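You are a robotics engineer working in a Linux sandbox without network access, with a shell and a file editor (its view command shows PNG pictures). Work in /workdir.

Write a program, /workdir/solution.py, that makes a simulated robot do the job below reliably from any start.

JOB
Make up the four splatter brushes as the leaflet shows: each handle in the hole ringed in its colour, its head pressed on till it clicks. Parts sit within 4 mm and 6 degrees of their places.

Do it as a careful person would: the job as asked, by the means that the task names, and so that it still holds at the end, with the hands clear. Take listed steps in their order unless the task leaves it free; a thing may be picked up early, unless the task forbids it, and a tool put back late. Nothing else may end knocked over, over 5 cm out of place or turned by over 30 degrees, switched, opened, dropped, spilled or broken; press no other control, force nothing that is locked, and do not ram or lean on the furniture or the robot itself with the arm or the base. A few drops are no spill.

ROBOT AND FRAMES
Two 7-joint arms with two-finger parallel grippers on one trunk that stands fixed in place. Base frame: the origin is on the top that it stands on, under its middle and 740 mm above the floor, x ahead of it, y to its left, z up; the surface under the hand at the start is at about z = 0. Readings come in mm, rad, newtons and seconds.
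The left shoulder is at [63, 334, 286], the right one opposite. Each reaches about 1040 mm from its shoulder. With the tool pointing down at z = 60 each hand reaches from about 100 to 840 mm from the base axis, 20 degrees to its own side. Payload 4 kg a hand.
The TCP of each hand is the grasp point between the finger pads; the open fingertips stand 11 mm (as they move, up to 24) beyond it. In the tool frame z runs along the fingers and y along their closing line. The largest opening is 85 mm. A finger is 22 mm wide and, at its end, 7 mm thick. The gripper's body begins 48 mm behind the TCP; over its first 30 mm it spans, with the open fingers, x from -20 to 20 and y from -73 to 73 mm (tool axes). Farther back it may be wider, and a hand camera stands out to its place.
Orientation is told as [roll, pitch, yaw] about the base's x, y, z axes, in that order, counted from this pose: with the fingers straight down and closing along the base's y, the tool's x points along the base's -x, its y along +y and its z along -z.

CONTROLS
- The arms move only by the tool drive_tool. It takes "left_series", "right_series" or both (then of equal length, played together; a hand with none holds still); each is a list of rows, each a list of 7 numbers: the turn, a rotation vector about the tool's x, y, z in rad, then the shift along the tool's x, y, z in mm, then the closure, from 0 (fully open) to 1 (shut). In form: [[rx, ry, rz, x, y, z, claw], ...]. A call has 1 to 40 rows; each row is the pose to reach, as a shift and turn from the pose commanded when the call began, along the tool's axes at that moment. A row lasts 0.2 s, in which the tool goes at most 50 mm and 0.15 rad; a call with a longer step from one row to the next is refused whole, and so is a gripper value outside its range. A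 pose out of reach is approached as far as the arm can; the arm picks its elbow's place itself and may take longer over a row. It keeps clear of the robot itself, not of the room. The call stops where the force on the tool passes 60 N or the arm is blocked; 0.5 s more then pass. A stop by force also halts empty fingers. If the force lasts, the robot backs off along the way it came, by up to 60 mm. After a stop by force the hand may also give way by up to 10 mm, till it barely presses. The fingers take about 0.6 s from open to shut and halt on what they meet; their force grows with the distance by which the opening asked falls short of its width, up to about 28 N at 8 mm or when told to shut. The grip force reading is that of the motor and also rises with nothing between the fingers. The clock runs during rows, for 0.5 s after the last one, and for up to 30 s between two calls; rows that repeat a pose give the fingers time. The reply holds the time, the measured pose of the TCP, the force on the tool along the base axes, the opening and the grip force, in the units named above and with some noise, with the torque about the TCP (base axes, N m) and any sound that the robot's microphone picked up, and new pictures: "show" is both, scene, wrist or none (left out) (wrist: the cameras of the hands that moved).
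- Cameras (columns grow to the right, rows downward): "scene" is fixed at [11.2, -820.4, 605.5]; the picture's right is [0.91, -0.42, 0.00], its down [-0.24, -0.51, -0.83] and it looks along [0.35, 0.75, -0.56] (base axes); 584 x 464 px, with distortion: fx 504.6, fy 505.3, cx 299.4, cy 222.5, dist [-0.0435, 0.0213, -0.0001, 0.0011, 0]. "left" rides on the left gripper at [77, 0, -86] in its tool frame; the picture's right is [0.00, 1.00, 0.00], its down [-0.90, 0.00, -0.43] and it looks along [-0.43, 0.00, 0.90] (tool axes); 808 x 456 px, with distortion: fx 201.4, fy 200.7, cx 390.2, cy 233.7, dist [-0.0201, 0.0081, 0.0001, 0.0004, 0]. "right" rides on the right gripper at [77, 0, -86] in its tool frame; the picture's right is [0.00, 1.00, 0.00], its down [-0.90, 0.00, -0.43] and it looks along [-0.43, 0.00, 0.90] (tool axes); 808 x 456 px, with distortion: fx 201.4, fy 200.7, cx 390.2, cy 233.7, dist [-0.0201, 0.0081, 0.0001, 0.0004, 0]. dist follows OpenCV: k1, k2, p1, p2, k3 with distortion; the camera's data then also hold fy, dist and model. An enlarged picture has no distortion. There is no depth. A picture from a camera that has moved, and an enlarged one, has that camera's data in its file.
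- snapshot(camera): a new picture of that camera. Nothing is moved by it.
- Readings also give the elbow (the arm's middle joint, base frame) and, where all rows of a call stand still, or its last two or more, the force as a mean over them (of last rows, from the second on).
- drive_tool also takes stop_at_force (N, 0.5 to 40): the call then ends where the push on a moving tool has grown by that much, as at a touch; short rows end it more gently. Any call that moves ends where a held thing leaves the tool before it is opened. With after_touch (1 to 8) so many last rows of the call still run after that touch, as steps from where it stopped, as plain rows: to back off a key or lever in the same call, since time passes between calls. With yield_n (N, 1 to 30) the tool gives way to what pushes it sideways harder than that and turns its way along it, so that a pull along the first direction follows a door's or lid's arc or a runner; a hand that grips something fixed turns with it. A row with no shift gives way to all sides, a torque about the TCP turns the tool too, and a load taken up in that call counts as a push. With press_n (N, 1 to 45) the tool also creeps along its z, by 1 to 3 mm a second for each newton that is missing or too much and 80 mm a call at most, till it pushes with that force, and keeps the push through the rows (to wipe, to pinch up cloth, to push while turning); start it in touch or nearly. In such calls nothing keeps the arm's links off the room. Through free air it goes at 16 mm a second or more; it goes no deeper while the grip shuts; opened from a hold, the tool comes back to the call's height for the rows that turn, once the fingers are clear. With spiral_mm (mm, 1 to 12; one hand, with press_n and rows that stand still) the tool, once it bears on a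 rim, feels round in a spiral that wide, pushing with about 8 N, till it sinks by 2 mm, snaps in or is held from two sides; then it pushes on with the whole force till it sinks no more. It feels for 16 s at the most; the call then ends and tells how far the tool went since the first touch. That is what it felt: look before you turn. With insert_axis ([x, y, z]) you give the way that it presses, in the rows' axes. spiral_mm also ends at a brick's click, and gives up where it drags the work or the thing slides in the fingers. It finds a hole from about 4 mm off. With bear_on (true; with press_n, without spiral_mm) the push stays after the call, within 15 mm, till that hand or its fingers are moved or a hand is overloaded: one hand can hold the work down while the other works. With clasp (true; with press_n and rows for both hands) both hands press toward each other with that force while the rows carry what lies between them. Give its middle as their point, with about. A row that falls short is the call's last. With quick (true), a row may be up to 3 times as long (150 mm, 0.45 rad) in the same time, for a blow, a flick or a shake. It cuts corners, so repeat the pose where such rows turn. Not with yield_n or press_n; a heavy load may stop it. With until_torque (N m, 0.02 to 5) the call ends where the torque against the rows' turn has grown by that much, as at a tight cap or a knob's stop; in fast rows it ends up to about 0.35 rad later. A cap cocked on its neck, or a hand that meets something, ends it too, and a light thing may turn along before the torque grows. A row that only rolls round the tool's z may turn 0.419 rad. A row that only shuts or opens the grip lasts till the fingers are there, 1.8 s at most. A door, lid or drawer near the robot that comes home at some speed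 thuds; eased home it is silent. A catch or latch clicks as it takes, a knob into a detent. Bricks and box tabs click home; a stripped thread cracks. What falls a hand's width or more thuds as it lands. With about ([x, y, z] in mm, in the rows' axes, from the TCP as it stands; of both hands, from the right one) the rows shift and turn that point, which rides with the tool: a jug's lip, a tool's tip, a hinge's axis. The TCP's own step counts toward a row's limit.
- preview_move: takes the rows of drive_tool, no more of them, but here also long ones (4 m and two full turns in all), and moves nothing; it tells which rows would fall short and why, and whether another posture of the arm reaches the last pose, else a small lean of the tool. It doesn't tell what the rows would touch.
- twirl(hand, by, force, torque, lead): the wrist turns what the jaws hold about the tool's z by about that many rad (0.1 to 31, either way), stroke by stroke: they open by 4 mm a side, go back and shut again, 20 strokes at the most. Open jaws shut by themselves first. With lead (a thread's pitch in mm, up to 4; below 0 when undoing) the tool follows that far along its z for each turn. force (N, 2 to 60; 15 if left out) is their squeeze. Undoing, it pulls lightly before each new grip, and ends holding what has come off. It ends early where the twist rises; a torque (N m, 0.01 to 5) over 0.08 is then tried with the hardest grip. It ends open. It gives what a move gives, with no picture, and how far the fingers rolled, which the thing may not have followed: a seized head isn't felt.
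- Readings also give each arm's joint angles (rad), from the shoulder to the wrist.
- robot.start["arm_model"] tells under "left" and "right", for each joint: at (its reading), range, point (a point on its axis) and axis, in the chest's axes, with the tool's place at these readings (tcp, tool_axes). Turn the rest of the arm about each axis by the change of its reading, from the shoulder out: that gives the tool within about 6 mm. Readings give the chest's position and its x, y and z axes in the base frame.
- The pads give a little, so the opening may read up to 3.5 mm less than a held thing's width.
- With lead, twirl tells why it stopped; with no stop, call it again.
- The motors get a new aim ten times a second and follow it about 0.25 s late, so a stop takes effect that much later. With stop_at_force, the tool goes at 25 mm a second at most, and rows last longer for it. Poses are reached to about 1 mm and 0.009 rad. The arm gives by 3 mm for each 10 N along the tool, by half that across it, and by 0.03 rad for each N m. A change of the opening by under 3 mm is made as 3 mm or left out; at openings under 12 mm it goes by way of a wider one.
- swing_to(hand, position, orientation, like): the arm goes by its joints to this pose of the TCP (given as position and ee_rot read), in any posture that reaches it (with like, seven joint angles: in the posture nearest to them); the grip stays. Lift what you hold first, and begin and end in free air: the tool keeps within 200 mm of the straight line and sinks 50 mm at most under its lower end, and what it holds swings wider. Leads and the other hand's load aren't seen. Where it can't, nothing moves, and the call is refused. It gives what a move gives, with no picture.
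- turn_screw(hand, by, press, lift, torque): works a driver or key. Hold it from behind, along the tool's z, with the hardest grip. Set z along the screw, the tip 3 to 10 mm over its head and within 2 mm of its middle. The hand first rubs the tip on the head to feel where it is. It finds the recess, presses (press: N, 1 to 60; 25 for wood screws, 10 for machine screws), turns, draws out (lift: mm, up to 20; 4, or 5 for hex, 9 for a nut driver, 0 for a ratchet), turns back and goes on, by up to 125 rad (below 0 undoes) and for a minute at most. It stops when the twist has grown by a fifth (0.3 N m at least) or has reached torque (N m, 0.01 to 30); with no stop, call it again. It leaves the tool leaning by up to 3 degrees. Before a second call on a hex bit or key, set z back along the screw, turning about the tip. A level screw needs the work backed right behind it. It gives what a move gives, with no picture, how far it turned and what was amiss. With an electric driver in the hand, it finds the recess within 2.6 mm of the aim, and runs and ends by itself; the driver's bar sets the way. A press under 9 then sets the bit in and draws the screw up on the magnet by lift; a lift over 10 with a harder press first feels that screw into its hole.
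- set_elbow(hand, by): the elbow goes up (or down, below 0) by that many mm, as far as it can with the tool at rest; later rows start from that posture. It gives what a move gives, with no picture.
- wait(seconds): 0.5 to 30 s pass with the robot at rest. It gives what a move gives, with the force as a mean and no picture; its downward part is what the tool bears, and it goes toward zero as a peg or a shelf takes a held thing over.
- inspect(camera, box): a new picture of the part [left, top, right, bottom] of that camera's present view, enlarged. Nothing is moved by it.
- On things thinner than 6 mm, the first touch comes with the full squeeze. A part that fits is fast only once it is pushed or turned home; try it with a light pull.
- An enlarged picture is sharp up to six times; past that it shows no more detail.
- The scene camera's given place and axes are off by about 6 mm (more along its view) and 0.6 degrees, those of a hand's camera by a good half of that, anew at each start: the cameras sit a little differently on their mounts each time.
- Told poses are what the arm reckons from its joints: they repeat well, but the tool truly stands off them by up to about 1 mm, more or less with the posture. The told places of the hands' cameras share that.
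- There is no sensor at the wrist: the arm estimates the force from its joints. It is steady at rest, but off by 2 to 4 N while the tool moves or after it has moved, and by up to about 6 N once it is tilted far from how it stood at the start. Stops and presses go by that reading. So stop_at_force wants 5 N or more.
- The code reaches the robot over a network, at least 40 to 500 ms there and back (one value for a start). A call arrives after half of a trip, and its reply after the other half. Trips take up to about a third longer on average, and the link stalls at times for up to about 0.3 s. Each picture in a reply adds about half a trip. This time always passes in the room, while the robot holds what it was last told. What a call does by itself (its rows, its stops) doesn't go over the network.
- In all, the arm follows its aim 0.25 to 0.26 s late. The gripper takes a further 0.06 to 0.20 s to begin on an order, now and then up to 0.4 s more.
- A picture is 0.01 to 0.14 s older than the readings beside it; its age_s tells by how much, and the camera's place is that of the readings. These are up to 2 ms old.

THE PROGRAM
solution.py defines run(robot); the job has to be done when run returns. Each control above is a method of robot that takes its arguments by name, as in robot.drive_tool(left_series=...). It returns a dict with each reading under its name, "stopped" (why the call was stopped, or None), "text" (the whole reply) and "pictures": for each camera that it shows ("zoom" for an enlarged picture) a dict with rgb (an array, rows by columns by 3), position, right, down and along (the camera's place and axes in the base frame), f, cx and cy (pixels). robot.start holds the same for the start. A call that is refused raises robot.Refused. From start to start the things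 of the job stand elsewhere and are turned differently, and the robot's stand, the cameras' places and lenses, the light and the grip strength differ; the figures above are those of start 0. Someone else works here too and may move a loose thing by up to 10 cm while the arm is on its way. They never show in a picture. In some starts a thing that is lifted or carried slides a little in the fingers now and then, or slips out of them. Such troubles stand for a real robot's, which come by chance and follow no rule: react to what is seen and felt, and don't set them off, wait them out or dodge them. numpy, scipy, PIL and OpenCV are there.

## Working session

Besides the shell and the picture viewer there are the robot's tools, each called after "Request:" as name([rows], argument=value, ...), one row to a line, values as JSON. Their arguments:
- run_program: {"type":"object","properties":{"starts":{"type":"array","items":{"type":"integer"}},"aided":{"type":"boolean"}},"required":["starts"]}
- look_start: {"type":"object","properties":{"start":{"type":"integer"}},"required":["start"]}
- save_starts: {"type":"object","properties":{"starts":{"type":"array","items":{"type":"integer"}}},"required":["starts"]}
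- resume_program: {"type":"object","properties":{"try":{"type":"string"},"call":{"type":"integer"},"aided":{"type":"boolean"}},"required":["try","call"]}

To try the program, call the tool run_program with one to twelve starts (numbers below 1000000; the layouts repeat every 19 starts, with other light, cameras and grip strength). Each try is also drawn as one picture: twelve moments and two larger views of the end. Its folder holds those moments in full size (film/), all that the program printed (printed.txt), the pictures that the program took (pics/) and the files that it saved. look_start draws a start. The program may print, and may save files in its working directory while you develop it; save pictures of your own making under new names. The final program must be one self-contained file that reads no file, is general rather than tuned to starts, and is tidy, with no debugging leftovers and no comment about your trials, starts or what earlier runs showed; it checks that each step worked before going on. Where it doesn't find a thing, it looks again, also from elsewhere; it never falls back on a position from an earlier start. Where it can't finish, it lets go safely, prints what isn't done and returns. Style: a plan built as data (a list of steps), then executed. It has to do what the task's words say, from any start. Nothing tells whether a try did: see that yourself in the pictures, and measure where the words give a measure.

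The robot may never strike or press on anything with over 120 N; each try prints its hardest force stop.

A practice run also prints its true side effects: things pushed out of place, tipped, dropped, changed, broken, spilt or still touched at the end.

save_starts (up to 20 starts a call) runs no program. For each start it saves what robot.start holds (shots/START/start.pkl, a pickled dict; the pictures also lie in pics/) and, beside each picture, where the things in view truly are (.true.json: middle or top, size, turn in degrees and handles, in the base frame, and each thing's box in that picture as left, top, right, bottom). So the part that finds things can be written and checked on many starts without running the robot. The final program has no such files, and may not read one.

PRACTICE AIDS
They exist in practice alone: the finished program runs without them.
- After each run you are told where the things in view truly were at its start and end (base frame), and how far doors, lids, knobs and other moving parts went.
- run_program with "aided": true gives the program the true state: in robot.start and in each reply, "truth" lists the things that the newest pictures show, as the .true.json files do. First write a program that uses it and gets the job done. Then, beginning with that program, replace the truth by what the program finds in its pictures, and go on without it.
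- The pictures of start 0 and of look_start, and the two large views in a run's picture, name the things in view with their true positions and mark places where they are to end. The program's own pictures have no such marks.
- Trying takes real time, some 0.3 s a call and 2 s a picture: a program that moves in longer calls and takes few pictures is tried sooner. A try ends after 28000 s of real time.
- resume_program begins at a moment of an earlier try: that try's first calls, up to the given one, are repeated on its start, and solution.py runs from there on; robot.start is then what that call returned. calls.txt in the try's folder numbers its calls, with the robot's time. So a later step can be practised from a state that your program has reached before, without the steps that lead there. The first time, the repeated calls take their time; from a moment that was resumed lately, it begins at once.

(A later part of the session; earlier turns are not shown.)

```bash
cd /workdir; cat src/a_head.py src/b_shapes.py src/c_fit.py
```

```text
"""Make up the four splatter brushes.

Each handle goes butt first into the hole ringed in its colour; then the flat,
stencil, fan and round heads are pressed onto them in the leaflet's order.
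Lengths are in mm, angles in rad, places in the base frame unless said otherwise.
"""
import contextlib
import copy
import itertools
import re
from dataclasses import dataclass, replace

import cv2
import numpy as np
from scipy import ndimage
from scipy.optimize import least_squares
from scipy.sparse.csgraph import dijkstra
from scipy.spatial.transform import Rotation

UP = np.array([0.0, 0.0, 1.0])
TOOL_DOWN = np.diag([-1.0, 1.0, -1.0])


class Trouble(Exception):
    """A step did not go as planned."""


class OutOfReach(Trouble):
    """The arm has no posture for what it was to do, and has not moved."""


# ---------------------------------------------------------------- geometry

def unit(v):
    v = np.asarray(v, float)
    return v / np.maximum(np.linalg.norm(v, axis=-1, keepdims=True), 1e-9)


def turn(vector):
    return Rotation.from_rotvec(vector).as_matrix()


def turn_between(a, b):
    """Rotation vector, in the base frame, that takes the axes a to the axes b."""
    return Rotation.from_matrix(b @ np.swapaxes(a, -1, -2)).as_rotvec()


def axes_from(z, x):
    z = unit(z)
    x = unit(x - z * np.dot(x, z))
    return np.column_stack([x, np.cross(z, x), z])


def heading(angle):
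    return np.array([np.cos(angle), np.sin(angle), 0.0])


def cross(a, b):
    return a[..., [1, 2, 0]] * b[..., [2, 0, 1]] - a[..., [2, 0, 1]] * b[..., [1, 2, 0]]


def angle_between(a, b):
    return float(np.arccos(np.clip(np.dot(unit(a), unit(b)), -1, 1)))


@dataclass(frozen=True)
class Pose:
    p: np.ndarray
    R: np.ndarray

    def __matmul__(self, other):
        return Pose(self.p + self.R @ other.p, self.R @ other.R)

    def inverse(self):
        return Pose(-self.R.T @ self.p, self.R.T)

    def out(self, points):
        return np.asarray(points, float) @ self.R.T + self.p

    def into(self, points):
        return (np.asarray(points, float) - self.p) @ self.R

    def shifted(self, by):
        return Pose(self.p + by, self.R)

    def along(self, length):
        return self.p + length * self.axis

    @property
    def axis(self):
        return self.R[:, 2]


def level(x, y, z, yaw):
    return Pose(np.array([x, y, z], float), turn(yaw * UP))


def is_upright(pose):
    return pose.axis[2] > 0.9


def yaw_of(pose):
    return float(np.arctan2(pose.R[1, 0], pose.R[0, 0]))


@dataclass(frozen=True)
class Block:
    """An obstacle: a box about a pose, padded all round."""
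    pose: Pose
    half: tuple
    padding: float = 0.0

    def at(self, frame):
        return replace(self, pose=frame @ self.pose)

    def distance(self, points):
        beyond = np.abs(self.pose.into(points)) - self.half
        outside = np.sqrt((np.maximum(beyond, 0) ** 2).sum(-1))
        return outside + np.minimum(beyond.max(-1), 0) - self.padding

    def hides(self, eye, points):
        eye, half = self.pose.into(eye), np.add(self.half, self.padding)
        shares = (np.array([[-half], [half]]) - eye) / (self.pose.into(points) - eye + 1e-9)
        enter, leave = shares.min(0).max(-1), shares.max(0).min(-1)
        return (enter < np.minimum(leave, 1)) & (leave > 0)


def box(middle, half, padding=0.0):
    return Block(level(*middle, 0), half, padding)


def rod(a, b, radius):
    a, b = np.asarray(a, float), np.asarray(b, float)
    return Block(Pose((a + b) / 2, axes_from(b - a, np.array([0.53, 0.67, 0.51]))),
                 (0, 0, np.linalg.norm(b - a) / 2), radius)


def clearance(blocks, centres, radii=0.0):
    """Least distance between the blocks and each row of balls."""
    return np.min([(block.distance(centres) - radii).min(-1) for block in blocks], axis=0)


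# ---------------------------------------------------------------- the things

def ellipse(x, y, z, a, b, spacing):
    t = np.linspace(0, 2 * np.pi, int(np.pi * (a + b) / spacing) + 1, endpoint=False)
    return (np.column_stack([x + a * np.cos(t), y + b * np.sin(t), np.full_like(t, z)]),
            np.column_stack([-a * np.sin(t), b * np.cos(t), np.zeros_like(t)]))


def joined(lines):
    points, tangents = zip(*lines)
    return np.vstack(points), unit(np.vstack(tangents))


@dataclass(frozen=True)
class Part:
    """A head or handle: elliptic sections (z, half width in x, in y) from the socket or butt up."""
    sections: tuple
    creases: tuple
    hair_from: float = np.inf
    bladed: bool = False

    @property
    def length(self):
        return self.sections[-1][0]

    def radii(self, z):
        s = np.array(self.sections)
        return [np.interp(z, s[:, 0], s[:, k], left=1e-3, right=1e-3) for k in (1, 2)]

    def balls(self, pose):
        z = np.linspace(8, self.length - 8, int(self.length / 12))
        return np.column_stack([pose.along(z[:, None]), np.maximum(self.radii(z)[0], 9.5)])

    def blocks(self, pose):
        body = box((0, 0, self.length / 2), (0, 0, self.length / 2 - 5), self.sections[1][1])
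        blades = [box((0, 0, z), (a - b, 0, 3), b) for z, a, b in self.sections if a > 12]
        return [solid.at(pose) for solid in (body, *blades)]

    def outline(self, eye, spacing):
        """Points and directions of the edges that the part shows to an eye in its own frame."""
        lines = [ellipse(0, 0, z, a, b, spacing) for z, a, b in self.creases]
        angles = np.linspace(0, 2 * np.pi, 73)
        cos, sin = np.cos(angles), np.sin(angles)
        for (z0, a0, b0), (z1, a1, b1) in zip(self.sections, self.sections[1:]):
            if z1 - z0 < 1.5:
                continue
            da, db = (a1 - a0) / (z1 - z0), (b1 - b0) / (z1 - z0)
            z = np.arange(z0 + 0.7, z1 - 0.5, spacing)[:, None]
            a, b = a0 + da * (z - z0), b0 + db * (z - z0)
            facing = (b * cos * (eye[0] - a * cos) + a * sin * (eye[1] - b * sin)
                      - (da * b * cos ** 2 + db * a * sin ** 2) * (eye[2] - z))
            i, j = np.nonzero(facing[:, :-1] * facing[:, 1:] < 0)
            t = angles[j] + angles[1] * facing[i, j] / (facing[i, j] - facing[i, j + 1])
            lines.append((np.column_stack([a[i, 0] * np.cos(t), b[i, 0] * np.sin(t), z[i, 0]]),
                          np.column_stack([da * np.cos(t), db * np.sin(t), np.ones_like(t)])))
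        points, tangents = joined(lines)
        ray = points[:, None] + unit(eye - points)[:, None] * np.array([0.5, 1, 2, 3.5, 6, 10, 15, 22])[:, None]
        a, b = self.radii(ray[..., 2])
        seen = ((ray[..., 0] / a) ** 2 + (ray[..., 1] / b) ** 2 > 0.985).all(1)
        return points[seen], tangents[seen]


@dataclass(frozen=True)
class Fixture:
    """A thing that stands level: its solids, and the circles (x, y, z, r) and slab that show as edges."""
    solids: tuple
    circles: tuple = ()
    slab: tuple = ()
    hair_from = np.inf

    def blocks(self, pose):
        return [solid.at(pose) for solid in self.solids]

    def outline(self, eye, spacing):
        lines = [ellipse(x, y, z, r, r, spacing) for x, y, z, r in self.circles]
        for out, along in itertools.permutations(np.eye(3)[:2], 2) if self.slab else ():
            run = np.arange(2 - along @ self.slab, along @ self.slab - 1, 2 * spacing)[:, None] * along
            for side in (-1, 1):
                heights = (0, self.slab[2]) if side * out @ eye > out @ self.slab + 0.15 * eye[2] else self.slab[2:]
                lines += [(run + side * out * self.slab + z * UP, 0 * run + along) for z in heights]
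        return joined(lines)


FERRULE = ((0, 9.3, 9.3), (3.1, 9.3, 9.3), (4.1, 8.35, 8.35), (20.1, 8.35, 8.35))


def head_part(mouth, hair, bladed=False):
    rims = ((0, 4.8, 4.8),) + (FERRULE if mouth[2] < 7 else FERRULE[:-1])
    return Part(FERRULE + (mouth,) + hair, rims + (mouth, hair[-1]), mouth[0], bladed)


HEADS = {
    "flat": head_part((32.1, 9.5, 3.2), ((45, 10.5, 2.9), (55.5, 10, 0.8)), True),
    "stencil": head_part((32.1, 8.35, 8.35), ((51.5, 9.5, 9.5),)),
    "fan": head_part((32.1, 4.9, 3.0), ((50, 18.5, 1.8), (53.6, 10, 1.5), (55.2, 2, 1.2)), True),
    "round": head_part((32.1, 4.8, 4.8), ((42.5, 4.9, 4.9), (51.5, 3.3, 3.3), (59, 0.6, 0.6))),
}
SHOULDER = 95.0
HANDLE = Part(((0, 5.9, 5.9), (1.2, 6.7, 6.7), (SHOULDER, 6.7, 6.7), (SHOULDER + 0.01, 3.15, 3.15), (105.9, 3.15, 3.15),
               (106.7, 2.5, 2.5)),
              ((0, 5.9, 5.9), (SHOULDER, 6.7, 6.7), (106.7, 2.5, 2.5)) * 3)  # the ends count thrice against the long sides

RINGS = {"red": -90.0, "blue": -30.0, "black": 30.0, "yellow": 90.0}
RING_TOP, RING_RADIUS, HOLE_FLOOR = 52.0, 17.5, 20.5
PEGS = tuple(itertools.product((-35, 35), (-41, 41)))
FIXTURES = {
    "stand": Fixture((box((0, 0, 5), (120, 42, 5)), box((0, 0, 26), (117, 31, 26))),
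                     circles=tuple((x, 0, RING_TOP, RING_RADIUS) for x in RINGS.values())),
    "rack": Fixture((box((0, 0, 4), (80, 110, 4)), *(box((x, 0, 16), (6.5, 96, 9)) for x in (-32.5, 32.5))),
                    slab=(80, 110, 8)),
    "board": Fixture((box((0, 0, 4), (75, 85, 4)), *(box((x, y, 10), (0.6, 0.6, 4.4), 2.7) for x, y in PEGS)),
                     circles=tuple((x, y, 17, 3.2) for x, y in PEGS), slab=(75, 85, 8)),
    "leaflet": Fixture((Block(Pose(np.array([85, 0, 123]), turn([0, 0.47, 0])), (20, 212, 150)),
                        box((145, 0, 100), (50, 212, 100)))),
}
WALL = box((435, 0, 500), (200, 900, 500))
SHAPES = {**FIXTURES, **HEADS, **dict.fromkeys(RINGS, HANDLE)}


# ---------------------------------------------------------------- pictures and outline fitting

class View:
    """An undistorted picture with the pose of its camera (x right, y down, z along)."""

    def __init__(self, picture, camera, tool, screens):
        self.rgb = np.asarray(picture["rgb"], np.float32)
        self.f, self.centre = picture["f"], np.array([picture["cx"], picture["cy"]])
        self.camera, self.tool, self.screens = camera, tool, screens
        self._layers = None

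    def project(self, points):
        c = self.camera.into(points)
        return self.f * c[..., :2] / np.maximum(c[..., 2:], 1.0) + self.centre

    def holds(self, pixels, margin=2):
        size = np.array(self.rgb.shape[1::-1])
        return ((pixels > margin) & (pixels < size - 1 - margin)).all(-1)

    def shows(self, points):
        hidden = [screen.hides(self.camera.p, points) for screen in self.screens]
        return self.holds(self.project(points), 5) & ~np.any(hidden, axis=0)

    def behind(self, blocks):
        """This view, minding that these blocks are in the way as well."""
        view = copy.copy(self)
        view.screens = self.screens + blocks
        return view

    def sample(self, image, pixels):
        return cv2.remap(image, pixels.astype(np.float32), None, cv2.INTER_LINEAR, borderMode=cv2.BORDER_REPLICATE)

    @property
    def layers(self):
        """Log brightness, two colour ratios and the amount of fine texture."""
        if self._layers is None:
            r, g, b = np.moveaxis(np.log(self.rgb + 20), -1, 0)
            light = (r + g + b) / 3
            fine = cv2.GaussianBlur(light, (0, 0), 0.7) - cv2.GaussianBlur(light, (0, 0), 1.8)
            grain = np.log(cv2.GaussianBlur(np.abs(fine), (0, 0), 1.5) + 0.008)
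            self._layers = np.dstack([light, 2.5 * (r - g), 1.5 * (b - g), 0.25 * grain])
        return self._layers


def edge_peaks(view, pixels, normals, reach, blur, smear, channels, keep=6):
    """Offsets (px) and clearness (0..1) of the best edges across each outline point."""
    steps = np.arange(-reach, reach + 1.0)
    tangents = normals[:, ::-1] * [1, -1]
    line = pixels[:, None] + normals[:, None] * steps[:, None]
    strip = np.mean([view.sample(view.layers, line + k * tangents[:, None])
                     for k in np.linspace(-smear, smear, 5)], axis=0)[..., :channels]
    slope = blur * np.linalg.norm(ndimage.gaussian_filter1d(strip, blur, axis=1, order=1, mode="nearest"), axis=2)
    clutter = ndimage.median_filter(slope, (1, int(6 * blur) * 2 + 1), mode="reflect")
    clear = slope ** 2 / (slope ** 2 + (0.012 + 2 * clutter) ** 2)
    before, middle, after = slope[:, :-2], slope[:, 1:-1], slope[:, 2:]
    clear = clear[:, 1:-1] * ((middle > before) & (middle >= after))
    offset = steps[1:-1] + 0.5 * (after - before) / np.maximum(2 * middle - before - after, 1e-9)
    best = np.argsort(-clear, axis=1)[:, :keep]
    return np.clip(np.take_along_axis(offset, best, 1), -reach, reach), np.take_along_axis(clear, best, 1)


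def edge_evidence(shape, pose, pivot, views, reach, spacing):
    """For each outline point: how it moves with the pose, and the edges near it (all in mm)."""
    rows = []
    for view in views:
        local, tangents = shape.outline(pose.into(view.camera.p), spacing)
        points = pose.out(local)
        pixels = view.project(points)
        way = view.project(points + 0.1 * tangents @ pose.R.T) - pixels
        scale = view.f / max(view.camera.into(pivot)[2], 20.0)
        good = view.shows(points) & (np.linalg.norm(way, axis=1) > 0.03 * scale)
        hair = local[:, 2] > shape.hair_from + 0.1
        for pick, blur, channels, weight in ((good & ~hair, 1.2, 3, 1.0), (good & hair, max(0.45 * scale, 1.3), 4, 0.7)):
            if not pick.any():
                continue
            normals = unit(way[pick])[:, ::-1] * [1, -1]
            push = np.column_stack([((view.project(points[pick] + 0.1 * e) - pixels[pick]) * normals).sum(1)
                                    for e in np.eye(3)]) / (0.1 * scale)
            offset, clear = edge_peaks(view, pixels[pick], normals, int(reach * scale + 3 * blur) + 3,
                                       blur, 0.6 * scale, channels)
            rows.append((np.hstack([push, np.cross(points[pick] - pivot, push)]), offset / scale, clear,
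                         np.full(pick.sum(), weight), np.full(pick.sum(), 0.5 * blur / scale)))
    return [np.concatenate(column) for column in zip(*rows)] if rows else None


def best_step(evidence, basis, offset, reach, rng):
    """Random search, in units of the prior's spread, for the step that lays the outline on most edges."""
    motion, edges, clear, weight, width = evidence
    motion = (motion @ basis).astype(np.float32)
    grid = np.arange(-reach, reach, 0.08)
    count = np.arange(len(motion))
    mean = np.zeros(basis.shape[1])
    cover = np.linalg.inv(motion.T @ motion / len(motion) / (0.45 * reach) ** 2 + np.eye(len(mean)))
    for blur in np.geomspace(0.2 * reach, 0.05 * reach, 6):
        spread = np.hypot(width, blur)[:, None, None]
        table = (clear[..., None] * np.exp(-0.5 * ((grid - edges[..., None]) / spread) ** 2)).max(1)
        table[:, [0, -1]] = np.minimum(table[:, [0, -1]], table.mean())
        steps = np.vstack([mean, rng.multivariate_normal(mean, cover, 300)])
        cell = np.clip((steps.astype(np.float32) @ motion.T + reach) / 0.08 + 0.5, 0, len(grid) - 1).astype(int)
        gain = table[count, cell] @ weight / weight.sum() - 0.003 * ((steps + offset) ** 2).sum(1)
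        elite = steps[np.argsort(-gain)[:20]]
        mean, cover = elite.mean(0), 0.75 * np.cov(elite.T).reshape(cover.shape) + 0.15 * cover
    return mean


def polish_step(evidence, basis, offset):
    """Weighted least squares on the nearest edges; returns the step and the share of the outline found."""
    motion, edges, clear, weight, width = evidence
    motion = motion @ basis
    step = np.zeros(basis.shape[1])
    for blur in (0.25, 0.2, 0.15, 0.12, 0.1, 0.1):
        spread = np.hypot(width, blur)
        near = clear * np.exp(-0.5 * ((edges - (motion @ step)[:, None]) / spread[:, None]) ** 2)
        target = np.take_along_axis(edges, near.argmax(1)[:, None], 1)[:, 0]
        trust = 0.1 * weight * near.max(1) / spread ** 2
        step = np.linalg.solve(motion.T @ (motion * trust[:, None]) + np.eye(len(step)),
                               motion.T @ (trust * target) - offset)
    return step, float(near.max(1) @ weight / weight.sum())


def fit_outline(shape, pose, views, basis, pivot, reaches=(4.0, 2.0), spacing=1.2):
    """Move a pose within basis (columns: likely shifts and turns about pivot) till its outline fits."""
    rng = np.random.default_rng(0)
    anchor = pose.into(pivot)
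    offset, score = np.zeros(basis.shape[1]), 0.0
    for reach in (*reaches, 0, 0):
        pivot = pose.out(anchor)
        evidence = edge_evidence(shape, pose, pivot, views, reach or 0.8, spacing * (1.6 if reach else 1))
        if evidence is None or len(evidence[0]) < 12:
            return pose, 0.0
        if reach:
            step = best_step(evidence, basis, offset, reach, rng)
        else:
            step, score = polish_step(evidence, basis, offset)
        offset = offset + step
        move = basis @ step
        spin = turn(move[3:])
        pose = Pose(pivot + move[:3] + spin @ (pose.p - pivot), spin @ pose.R)
    return pose, score


def freedoms(shifts=(), turns=()):
    zero = np.zeros(3)
    return np.column_stack([np.r_[s, zero] for s in shifts] + [np.r_[zero, t] for t in turns])


def fit_level(shape, pose, views, spread, reaches, rise=0.3, spacing=1.5):
    """Fit a thing that stands level: it may shift, turn about the vertical and be a little higher or lower."""
    basis = freedoms(np.diag([spread, spread, rise]), [spread / 100 * UP])
    return fit_outline(shape, pose, views, basis, pose.p, reaches, spacing)


def ring_sightings(view, stand):
    """Where one view has the middle of each ring that it shows well, in the camera's frame."""
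    stand, _ = fit_level(FIXTURES["stand"], stand, [view], 6.0, (12, 5), rise=3.0)
    for x in RINGS.values():
        ring, middle = Fixture((), ((x, 0, RING_TOP, RING_RADIUS),)), np.array([x, 0, RING_TOP])
        if view.shows(stand.out(ring.outline(None, 3.0)[0])).mean() > 0.9:
            pose, score = fit_outline(ring, stand, [view], freedoms(2 * np.eye(3)[:2]), stand.out(middle), (2.5,))
            if score > 0.35:
                yield view.tool, middle, view.camera.into(pose.out(middle))


def true_mount(views, mount, stand):
    """How the camera truly sits on the hand, from views of the stand's rings."""
    sightings = [sighting for view in views for sighting in ring_sightings(view, stand)]

    def unpack(v):
        return mount @ Pose(3 * v[:3], turn(0.006 * v[3:6])), stand @ level(*(v[6:] * [30, 30, 0.3, 0.3]))

    def misses(v):
        camera, place = unpack(v)
        rays = [((tool @ camera).into(place.out(middle)), seen) for tool, middle, seen in sightings]
        return np.r_[np.ravel([(ray - seen * ray[2] / seen[2])[:2] for ray, seen in rays]) / 0.3, v]

    if len(sightings) < 2 * len(views):
        raise Trouble("the stand's rings are not in view")
    best = least_squares(misses, np.zeros(10), loss="soft_l1", f_scale=3.0)
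    if np.percentile(np.abs(best.fun[:-10]), 85) > 4:
        raise Trouble("the views of the stand do not agree")
    return unpack(best.x)
```

```bash
cd /workdir; cat src/d_survey.py src/e_arm.py
```

```text
# ---------------------------------------------------------------- finding things by their colours

def ramp(value, low, high):
    return np.clip((value - low) / (high - low), 0, 1)


def tints(rgb):
    """Log brightness, and red and blue against green."""
    r, g, b = np.moveaxis(np.log(rgb + 8), -1, 0)
    return np.stack([(r + g + b) / 3, r - g, b - g], -1)


def colours(tint):
    """How much each pixel looks like each material, from its tint against the green mat's."""
    light, warm, cool = np.moveaxis(tint, -1, 0)
    red, blue = ramp(warm, 0.5, 0.8), ramp(cool - warm, 0.3, 0.6)
    yellow = ramp(-cool, 0.45, 0.65) * (1 - red)
    plain = (1 - red) * (1 - blue) * (1 - yellow)
    mat = 1 - ramp(np.hypot(warm, cool), 0.05, 0.1)
    return {"red": red, "blue": blue, "yellow": yellow, "mat": mat, "thing": 1 - mat,
            "black": plain * (1 - mat) * ramp(-light, 0.3, 0.55) * ramp(cool, -0.2, -0.08),
            "wood": plain * ramp(warm - cool, 0.3, 0.45),
            "metal": plain * ramp(0.65 * warm + 0.76 * cool, 0.035, 0.08) * ramp(light, -0.45, -0.15)}


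def patch(colour, height, x, half, rim, weight=1.0):
    """Stamp rows (colour, height, x, half size, weight) for a rectangle that stands out from its rim."""
    outer = np.add(half, rim)
    share = np.prod(half) / (np.prod(outer) - np.prod(half))
    return [(colour, height, x, half, weight * (1 + share)), (colour, height, x, outer, -weight * (1 + share))]


def slab_stamp(half):
    """A wooden rectangle: the band inside its edge against the band outside."""
    return patch("wood", 8, 0, half, 10) + patch("wood", 8, 0, np.subtract(half, 12), 12, -0.7)


def handle_stamp(colour, height):
    return patch(colour, height, 0, (47, 6), 12) + patch("metal", height, 53, (6, 3.5), 7, 0.25)


STAMPS = {
    "leaflet": [("metal", 5, 12, (12, 210), 1.0), ("thing", 5, -12, (12, 235), -1.0)],
    "stand": [row for colour, x in RINGS.items() for row in patch(colour, RING_TOP, x, (15, 15), 9, 0.25)],
    "rack": slab_stamp((80, 110)),
    "board": slab_stamp((75, 85)),
}


class Chart:
    """The colours in some views, laid flat on a grid over the table."""

    def __init__(self, views, xs, ys, mat=None):
        self.views, self.pitch = views, xs[1] - xs[0]
        self.grid = np.stack(np.meshgrid(xs, ys, [0.0], indexing="ij"), -1)[:, :, 0]
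        self.tints = [tints(cv2.GaussianBlur(view.rgb, (0, 0), 0.7)) for view in views]
        self.mat = self.mat_tint() if mat is None else mat
        self.colours = [colours((tint - self.mat).astype(np.float32)) for tint in self.tints]
        self.shown = [np.ones(view.rgb.shape[:2], np.float32) for view in views]

    def mat_tint(self):
        samples = []
        for view, tint in zip(self.views, self.tints):
            pixels = view.project(self.grid)
            near = np.linalg.norm(self.grid - view.camera.p * [1, 1, 0], axis=-1) < 250
            samples.append(view.sample(tint, pixels)[view.holds(pixels) & near])
        samples = np.vstack(samples)
        return np.median(samples[samples[:, 1] < np.median(samples[:, 1])], axis=0)

    def hide(self, blocks):
        """Leave out the pixels that show these blocks, the fingers or their load."""
        signs = np.array(list(itertools.product((-1, 1), repeat=3)))
        for view, shown in zip(self.views, self.shown):
            for block in view.screens + blocks:
                corners = view.project(block.pose.out(signs * np.add(block.half, block.padding + 3)))
                cv2.fillConvexPoly(shown, cv2.convexHull(np.clip(corners, -2e4, 2e4).astype(np.int32)), 0)

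    def layer(self, colour, height):
        points, total, weights = self.grid + height * UP, 0.0, 1e-6
        for view, found, shown in zip(self.views, self.colours, self.shown):
            pixels = view.project(points)
            steep = unit(view.camera.p - points)[..., 2] ** 8
            weight = view.holds(pixels) * view.sample(shown, pixels) * steep
            total, weights = total + weight * view.sample(found[colour], pixels), weights + weight
        return (total / weights).astype(np.float32)

    def match(self, stamp, yaws):
        """The best pose of a stamp on the chart and how well it fits."""
        layers = {row[:2]: self.layer(*row[:2]) for row in stamp}
        reach = int(max(np.hypot(abs(row[2]) + row[3][0], row[3][1]) for row in stamp) / self.pitch) + 1
        x, y = np.mgrid[-reach:reach + 1, -reach:reach + 1] * self.pitch
        best = (-np.inf, None)
        for yaw in yaws:
            u, v = x * np.cos(yaw) + y * np.sin(yaw), y * np.cos(yaw) - x * np.sin(yaw)
            kernels = dict.fromkeys(layers, 0.0)
            for colour, height, middle, half, weight in stamp:
                inside = ramp(np.minimum(half[0] - np.abs(u - middle), half[1] - np.abs(v)) / self.pitch, -0.5, 0.5)
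                kernels[colour, height] += weight * inside / inside.sum()
            fit = sum(cv2.filter2D(layers[key], -1, kernels[key], borderType=cv2.BORDER_CONSTANT) for key in layers)
            cell = np.unravel_index(fit.argmax(), fit.shape)
            best = max(best, (float(fit[cell]), level(*self.grid[cell], yaw)), key=lambda found: found[0])
        return best[::-1]

    def find(self, stamp, low, high):
        pose, _ = self.match(stamp, np.arange(low, high, 0.13))
        return self.match(stamp, yaw_of(pose) + np.linspace(-0.075, 0.075, 7))

    def spottiness(self, colour, height):
        """Where there is a spot of this colour and of a ferrule's size."""
        layer, size = self.layer(colour, height), 1 / self.pitch
        return cv2.GaussianBlur(layer, (0, 0), 6 * size) - 1.6 * cv2.GaussianBlur(layer, (0, 0), 25 * size)

    def spots(self, colour, least, height=13.0):
        """The places of the spots of a colour, the clearest first."""
        clear = self.spottiness(colour, height)
        peaks = (clear == ndimage.maximum_filter(clear, int(22 / self.pitch) | 1)) & (clear > least)
        return list(self.grid[peaks][np.argsort(-clear[peaks])] + height * UP)


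def lying(part, point, anchor, yaw, dip=0.0, roll=0.0):
    axis = np.cos(dip) * heading(yaw) - np.sin(dip) * UP
    return Pose(point - anchor * axis, axes_from(axis, heading(yaw + np.pi / 2)) @ turn(roll * UP))


def fit_part(part, pose, views, spread, swing, reaches, spacing=1.2):
    """Fit a head or handle that is free to shift and turn in every way."""
    turns = [swing * pose.R[:, 0], swing * pose.R[:, 1]] + [1.5 * swing * pose.axis] * part.bladed
    return fit_outline(part, pose, views, freedoms(spread * np.eye(3), turns), pose.along(0.45 * part.length), reaches, spacing)


def best_of(fits):
    return max(fits, key=lambda fit: fit[1])


def shaken_fit(part, pose, views):
    """A close fit, started afresh from poses round about so that it does not rest on a wrong edge."""
    best = fit_part(part, pose, views, 2.0, 0.08, (3,))
    rolls = [level(0, 0, 0, roll) for roll in np.arange(1, 8) * np.pi / 8] * part.bladed
    tips = [Pose(25 * (UP - turn(way) @ UP), turn(way)) for way in 0.09 * np.vstack([np.eye(3)[:2], -np.eye(3)[:2]])]
    for shakes in (rolls, [level(0, 0, 2.5, 0), level(0, 0, -2.5, 0)] + tips, [level(0, 0, 0, 0)]):
        best = best_of([best] + [fit_part(part, best[0] @ shake, views, 1.0, 0.07, (2,)) for shake in shakes])
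    return best


def best_fit(part, guesses, views):
    fits = sorted((fit_part(part, guess, views, 4.0, 0.17, (7, 3), 2.5) for guess in guesses), key=lambda fit: -fit[1])
    pose, _ = best_of(fit_part(part, pose, views, 2.0, 0.08, (3,)) for pose, _ in fits[:3])
    return shaken_fit(part, pose, views)


def tint_along(pose, views, low, high):
    points = pose.along(np.linspace(low, high, 12)[:, None])
    return np.median([tints(view.sample(cv2.blur(view.rgb, (9, 9)), view.project(points)[None]))[0] for view in views], axis=(0, 1))


# ---------------------------------------------------------------- the arms

CAMERA = Pose(np.array([77.0, 0.0, -86.0]), turn([0, -0.4445, 0]) @ turn(np.pi / 2 * UP))
PAD_HALF, PAD_BACK, PAD_TIP, PAD_THICK = 11.0, -13.6, 23.9, 6.7
FULL_OPENING = 85.0
JOINT_WEIGHTS = np.array([1.5, 1.5, 1, 1, 0.7, 0.8, 0.4])


def hand_balls(opening):
    """Balls (x, y, z, radius in the tool frame) that cover the hand behind its finger pads."""
    y = opening / 2
    side = [(8, y + 12, -18, 13), (-8, y + 12, -18, 13), (8, y + 28, -36, 13), (-8, y + 28, -36, 13),
            (0, y / 4 + 51, -63, 16), (0, 22, -72, 25), (-40, 8, -93, 15), (-40, 8, -112, 15), (62, 25, -151, 25)]
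    middle = [(0, 0, -105, 40), (0, 0, -145, 43), (0, 0, -190, 45), (0, 0, -235, 48), (0, 0, -280, 50),
              (83, 0, -98, 22), (58, 0, -112, 15)]
    return np.array(side + [(x, -y, z, r) for x, y, z, r in side] + middle, float)


def finger_blocks(opening):
    """What the fingers hide from the hand's own camera."""
    y = opening / 2
    parts = ((y + 3.3, 5, (11, 3.3, 19)), (y + 10, -5, (7.5, 4, 22)), (y + 24, -42, (20, 22, 29)))
    return [box((0, side * out, z), half, 0.7) for out, z, half in parts for side in (-1, 1)]


def finger_points(shut, opening):
    """Points on the fingers, on their way from an opening to the width at which they shut."""
    inner, outer = shut / 2, opening / 2 + PAD_THICK
    across, out = np.linspace(-PAD_HALF, PAD_HALF, 7), np.linspace(inner, outer, 5)
    side = [(x, y, PAD_TIP) for x in across for y in out]
    side += [(x, y, z) for x in (-PAD_HALF, PAD_HALF) for y in out[::2] for z in (20, 16, 11, 5, -3, -12)]
    side += [(x, outer + 6.5, z) for x in (-7.5, 0, 7.5) for z in (17, 10, 0)]
    return np.vstack([side, np.array(side) * [1, -1, 1]])


class Chain:
    """Kinematics of one arm, for many postures at once."""

    def __init__(self, start, hand):
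        model = start["arm_model"][hand]
        chest = Pose(np.array(start["chest position"]), np.array(start["chest axes"]).T)
        self.home, (self.low, self.high) = np.array(model["at"]), np.array(model["range"]).T
        self.low[5] = 0.13  # the wrist stays bent: swings are refused where it is straight
        self.points, self.axes = chest.out(model["point"]), unit(np.array(model["axis"]) @ chest.R.T)
        self.tool = chest @ Pose(np.array(model["tcp"]), Rotation.from_matrix(model["tool_axes"]).inv().as_matrix())
        self.skews = np.array([np.cross(np.eye(3), axis) for axis in self.axes])

    def forward(self, postures):
        """Tool places and axes, and the points and axes of the joints."""
        change = np.atleast_2d(postures) - self.home
        R, t = np.tile(np.eye(3), (len(change), 1, 1)), np.zeros((len(change), 3))
        points, axes = np.empty((2, len(change), 7, 3))
        for j, skew in enumerate(self.skews):
            points[:, j], axes[:, j] = R @ self.points[j] + t, R @ self.axes[j]
            angle = change[:, j, None, None]
            R = R @ (np.eye(3) + np.sin(angle) * skew + (1 - np.cos(angle)) * (skew @ skew))
            t = points[:, j] - R @ self.points[j]
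        return R @ self.tool.p + t, R @ self.tool.R, points, axes

    def solve(self, goal, seeds, rounds=40):
        """Postures near the seeds that give the goal, and which of them do."""
        postures = np.array(seeds, float)
        for _ in range(rounds):
            p, R, points, axes = self.forward(postures)
            error = np.hstack([(goal.p - p) / 300, turn_between(R, goal.R)])
            if np.abs(error).max() < 1e-4:
                break
            effect = np.concatenate([cross(axes, p[:, None] - points) / 300, axes], 2)
            damped = effect.transpose(0, 2, 1) @ effect + 0.002 * np.eye(6)
            step = (effect @ np.linalg.solve(damped, error[..., None]))[..., 0]
            step /= np.maximum(1, 2 * np.abs(step).max(1, keepdims=True))
            postures = np.clip(postures + step, self.low + 0.12, self.high - 0.12)
        return postures, np.abs(error).max(1) < 1e-3

    def room(self, postures, blocks, balls):
        """How far each posture keeps the arm, and the balls that ride on the tool, from everything."""
        p, R, points, _ = self.forward(postures)
        shoulder, elbow, wrist = points[:, 1, None], points[:, 3, None], points[:, 5, None]
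        upper = shoulder + (elbow - shoulder) * np.array([0.4, 0.6, 0.8, 1.0])[:, None]
        lower = elbow + (wrist - elbow) * np.array([0.2, 0.4, 0.6, 0.8, 1.0])[:, None]
        hand = p[:, None] + balls[:, :3] @ R.transpose(0, 2, 1)
        column = rod(self.points[0] * [1, 1, 0], self.points[0] + 120 * UP, 54)
        outside = clearance(blocks + [column], np.concatenate([upper, lower, hand], 1), np.r_[[62] * 9, balls[:, 3]])
        inside = np.linalg.norm(hand[:, :, None] - upper[:, None], axis=-1) - balls[:, 3, None] - 60
        return np.minimum(outside, inside.min((1, 2)))


class Arm:
    """One arm with its hand and camera.

    load names the part in the hand, held is its pose there and hold the grip it was taken with.
    """

    def __init__(self, robot, hand):
        self.robot, self.hand = robot, hand
        self.side = 1 if hand == "left" else -1
        self.chain = Chain(robot.start, hand)
        self.lens = robot.start["pictures"][hand]
        self.reply = robot.start
        self.aim = self.pose
        self.mount, self.mat = CAMERA, None
        self.opening = FULL_OPENING
        self.load = self.held = self.hold = None
        self.deliveries, self.clicked = 0, False
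        self.parked = []
        self.rng = np.random.default_rng(0)

    def read(self, name):
        return np.array(self.reply[f"{self.hand}_{name}"], float)

    @property
    def pose(self):
        return Pose(self.read("position"), Rotation.from_euler("xyz", self.read("ee_rot")).as_matrix() @ TOOL_DOWN)

    @property
    def posture(self):
        return self.read("joint angles")

    @property
    def width(self):
        return float(self.read("grip_width"))

    def blocks(self):
        """This arm as an obstacle to the other."""
        points, tool = self.chain.forward(self.posture)[2][0], self.pose
        joints = [points[0] * [1, 1, 0], points[1], points[3], points[5], tool.along(-100)]
        return [rod(a, b, 62) for a, b in zip(joints, joints[1:])] + [box((25, 0, -80), (70, 65, 95), 15).at(tool)]

    def balls(self):
        fingers = [(0, side * (self.width / 2 + 5), z, 12.5) for side in (-1, 1) for z in (0, 14)]
        load = SHAPES[self.load].balls(self.held) if self.load else ()
        return np.vstack([hand_balls(self.width), *fingers, *load])

    def drive(self, rows, **options):
        rows = [[*map(float, row), float(1 - self.opening / FULL_OPENING)] for row in rows]
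        self.reply = self.robot.drive_tool(**{f"{self.hand}_series": rows}, **options)
        self.clicked |= bool(re.search("heard:.*(snap|click)", self.reply["text"]))
        return self.reply["stopped"]

    def slide(self, goal, step=15.0, **options):
        """Go straight from the pose last commanded to a new one; tells why the arm stopped short, if it did."""
        start = self.aim
        move = np.r_[start.R.T @ turn_between(start.R, goal.R), start.into(goal.p)]
        count = int(np.clip(np.ceil(max(np.linalg.norm(move[3:]) / step, np.linalg.norm(move[:3]) / 0.1)), 1, 40))
        stopped = self.drive(move * np.arange(1, count + 1)[:, None] / count, **options)
        if stopped:
            move *= np.clip(start.into(self.pose.p) @ move[3:] / (move[3:] @ move[3:] + 1e-6), 0, 1)
        self.aim = start @ Pose(move[3:], turn(move[:3]))
        return stopped

    def at(self, goal):
        return np.linalg.norm(goal.p - self.pose.p) < 1.2 and np.linalg.norm(turn_between(self.pose.R, goal.R)) < 0.015

    def glide(self, goal):
        """Go straight to a pose through what should be free air."""
        for _ in range(2):
            stopped = self.slide(goal, step=8.0, stop_at_force=12)
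            if stopped:
                raise Trouble(f"the {self.hand} hand was stopped: {stopped}")
            if self.at(goal):
                return
            self.aim = self.pose
        if np.linalg.norm(goal.p - self.pose.p) > 3:
            raise Trouble(f"the {self.hand} hand fell short")

    def grip(self, opening):
        self.opening = float(np.clip(opening, 0, FULL_OPENING))
        self.drive(np.zeros((3, 6)))

    def reach(self, poses, blocks, balls, start=None, margin=6.0, spare=0.15):
        """The cheapest posture at the first pose from which the arm can follow the rest, and its cost."""
        chain, start = self.chain, self.posture if start is None else start
        if max(np.linalg.norm(pose.along(-309) - chain.points[1]) for pose in poses) > 725:
            return None, np.inf
        seeds = np.vstack([start, start + self.rng.normal(0, 0.6, (20, 7)), self.rng.uniform(chain.low, chain.high, (70, 7))])
        first, good = chain.solve(poses[0], seeds)
        first = now = first[good]
        cost = 0.5 * (np.abs(first - start) * JOINT_WEIGHTS).sum(1)
        for pose in poses:
            if not len(first):
                break
            now, good = chain.solve(pose, now, 12)
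            slack, room = np.minimum(now - chain.low, chain.high - now), chain.room(now, blocks, balls)
            elbow = chain.forward(now)[2][:, 3, 2]
            cost = cost + (8 * np.maximum(0.45 - slack, 0).sum(1) + np.maximum(600 - elbow, 0) / 70
                           + 5 * np.maximum(0.45 - now[:, 3], 0) + np.maximum(25 - room, 0) / 12) / len(poses)
            good &= (room > margin) & (slack.min(1) > spare)
            first, now, cost = first[good], now[good], cost[good]
        return (first[cost.argmin()], cost.min()) if len(first) else (None, np.inf)

    def route(self, goal, blocks, balls):
        """Postures to pass through so that the swing to a posture stays in free air."""
        chain, ends = self.chain, np.array([self.posture, goal])
        tight, tools = chain.room(ends, blocks, balls) - 3, chain.forward(ends)[0]

        def free(a, b):
            path = np.linspace(a, b, int(np.abs(b - a).max() / 0.05) + 2)
            gone = np.linalg.norm(chain.forward(path)[0][:, None] - tools, axis=2)
            return (chain.room(path, blocks, balls) > np.minimum((tight + 0.2 * gone).min(1), 25)).all()

        if free(*ends):
            return [goal]
        share = np.clip(self.rng.uniform(-0.3, 1.3, (500, 1)), 0, 1)
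        stops = ends[0] + share * (goal - ends[0]) + self.rng.uniform(0.1, 0.9, (500, 1)) * self.rng.normal(0, 1, (500, 7))
        stops = np.clip(stops, chain.low + 0.15, chain.high - 0.15)
        stops = np.vstack([ends, stops[chain.room(stops, blocks, balls) > 35]])
        costs = 0.3 + np.linalg.norm((stops[:, None] - stops) * JOINT_WEIGHTS, axis=2) ** 1.5
        tried = {}
        for _ in range(400):
            before = dijkstra(costs, indices=1, return_predecessors=True)[1]
            way = [0]
            while way[-1] > 1 or len(way) == 1:
                way.append(before[way[-1]])
            if way[-1] < 0:
                break
            for a, b in zip(way, way[1:]):
                tried[a, b] = tried.get((a, b)) or free(stops[a], stops[b])
                if not tried[a, b]:
                    costs[a, b] = costs[b, a] = np.inf
                    break
            else:
                for k in range(len(way) - 2, 0, -1):
                    if free(stops[way[k - 1]], stops[way[k + 1]]):
                        del way[k]
                return list(stops[way[1:]])
        raise Trouble("no free way for the arm")

    def swing(self, goal):
        """Go to a posture by the joints, in pieces that keep close to the way that was checked."""
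        start = self.posture
        p, R, _, _ = self.chain.forward(np.linspace(start, goal, 9))
        widest, bow = np.abs(goal - start).max(), np.linalg.norm(p - np.linspace(p[0], p[-1], 9), axis=1).max()
        if widest < 2.6 and bow < 45:
            angles = Rotation.from_matrix(R[-1] @ TOOL_DOWN).as_euler("xyz")
            try:
                self.reply = self.robot.swing_to(hand=self.hand, position=p[-1].tolist(),
                                                 orientation=angles.tolist(), like=goal.tolist())
            except self.robot.Refused as refusal:
                if widest < 0.5:
                    raise Trouble(f"the swing was refused: {refusal}") from refusal
            else:
                self.aim = self.pose
                if self.reply["stopped"]:
                    raise Trouble(f"the swing was stopped: {self.reply['stopped']}")
                return
        self.swing((start + goal) / 2)
        self.swing(goal)

    def zoom(self, frame):
        picture = self.robot.inspect(camera=self.hand, box=[int(edge) for edge in frame])["pictures"]["zoom"]
        tool = self.pose
        return View(picture, tool @ self.mount, tool, [block.at(tool) for block in finger_blocks(self.width)])

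    def look(self, point, span):
        """An enlarged picture that shows at least span mm about a point."""
        size = np.array(self.lens["rgb"].shape[1::-1])
        seen = (self.pose @ self.mount).into(point)
        half = size / size[1] * np.clip(self.lens["f"] * span / seen[2], size[1] / 6, size[1] - 2) / 2
        middle = np.clip(self.lens["f"] * seen[:2] / seen[2] + [self.lens["cx"], self.lens["cy"]], half, size - half)
        return self.zoom([*(middle - half), *(middle + half)])
```

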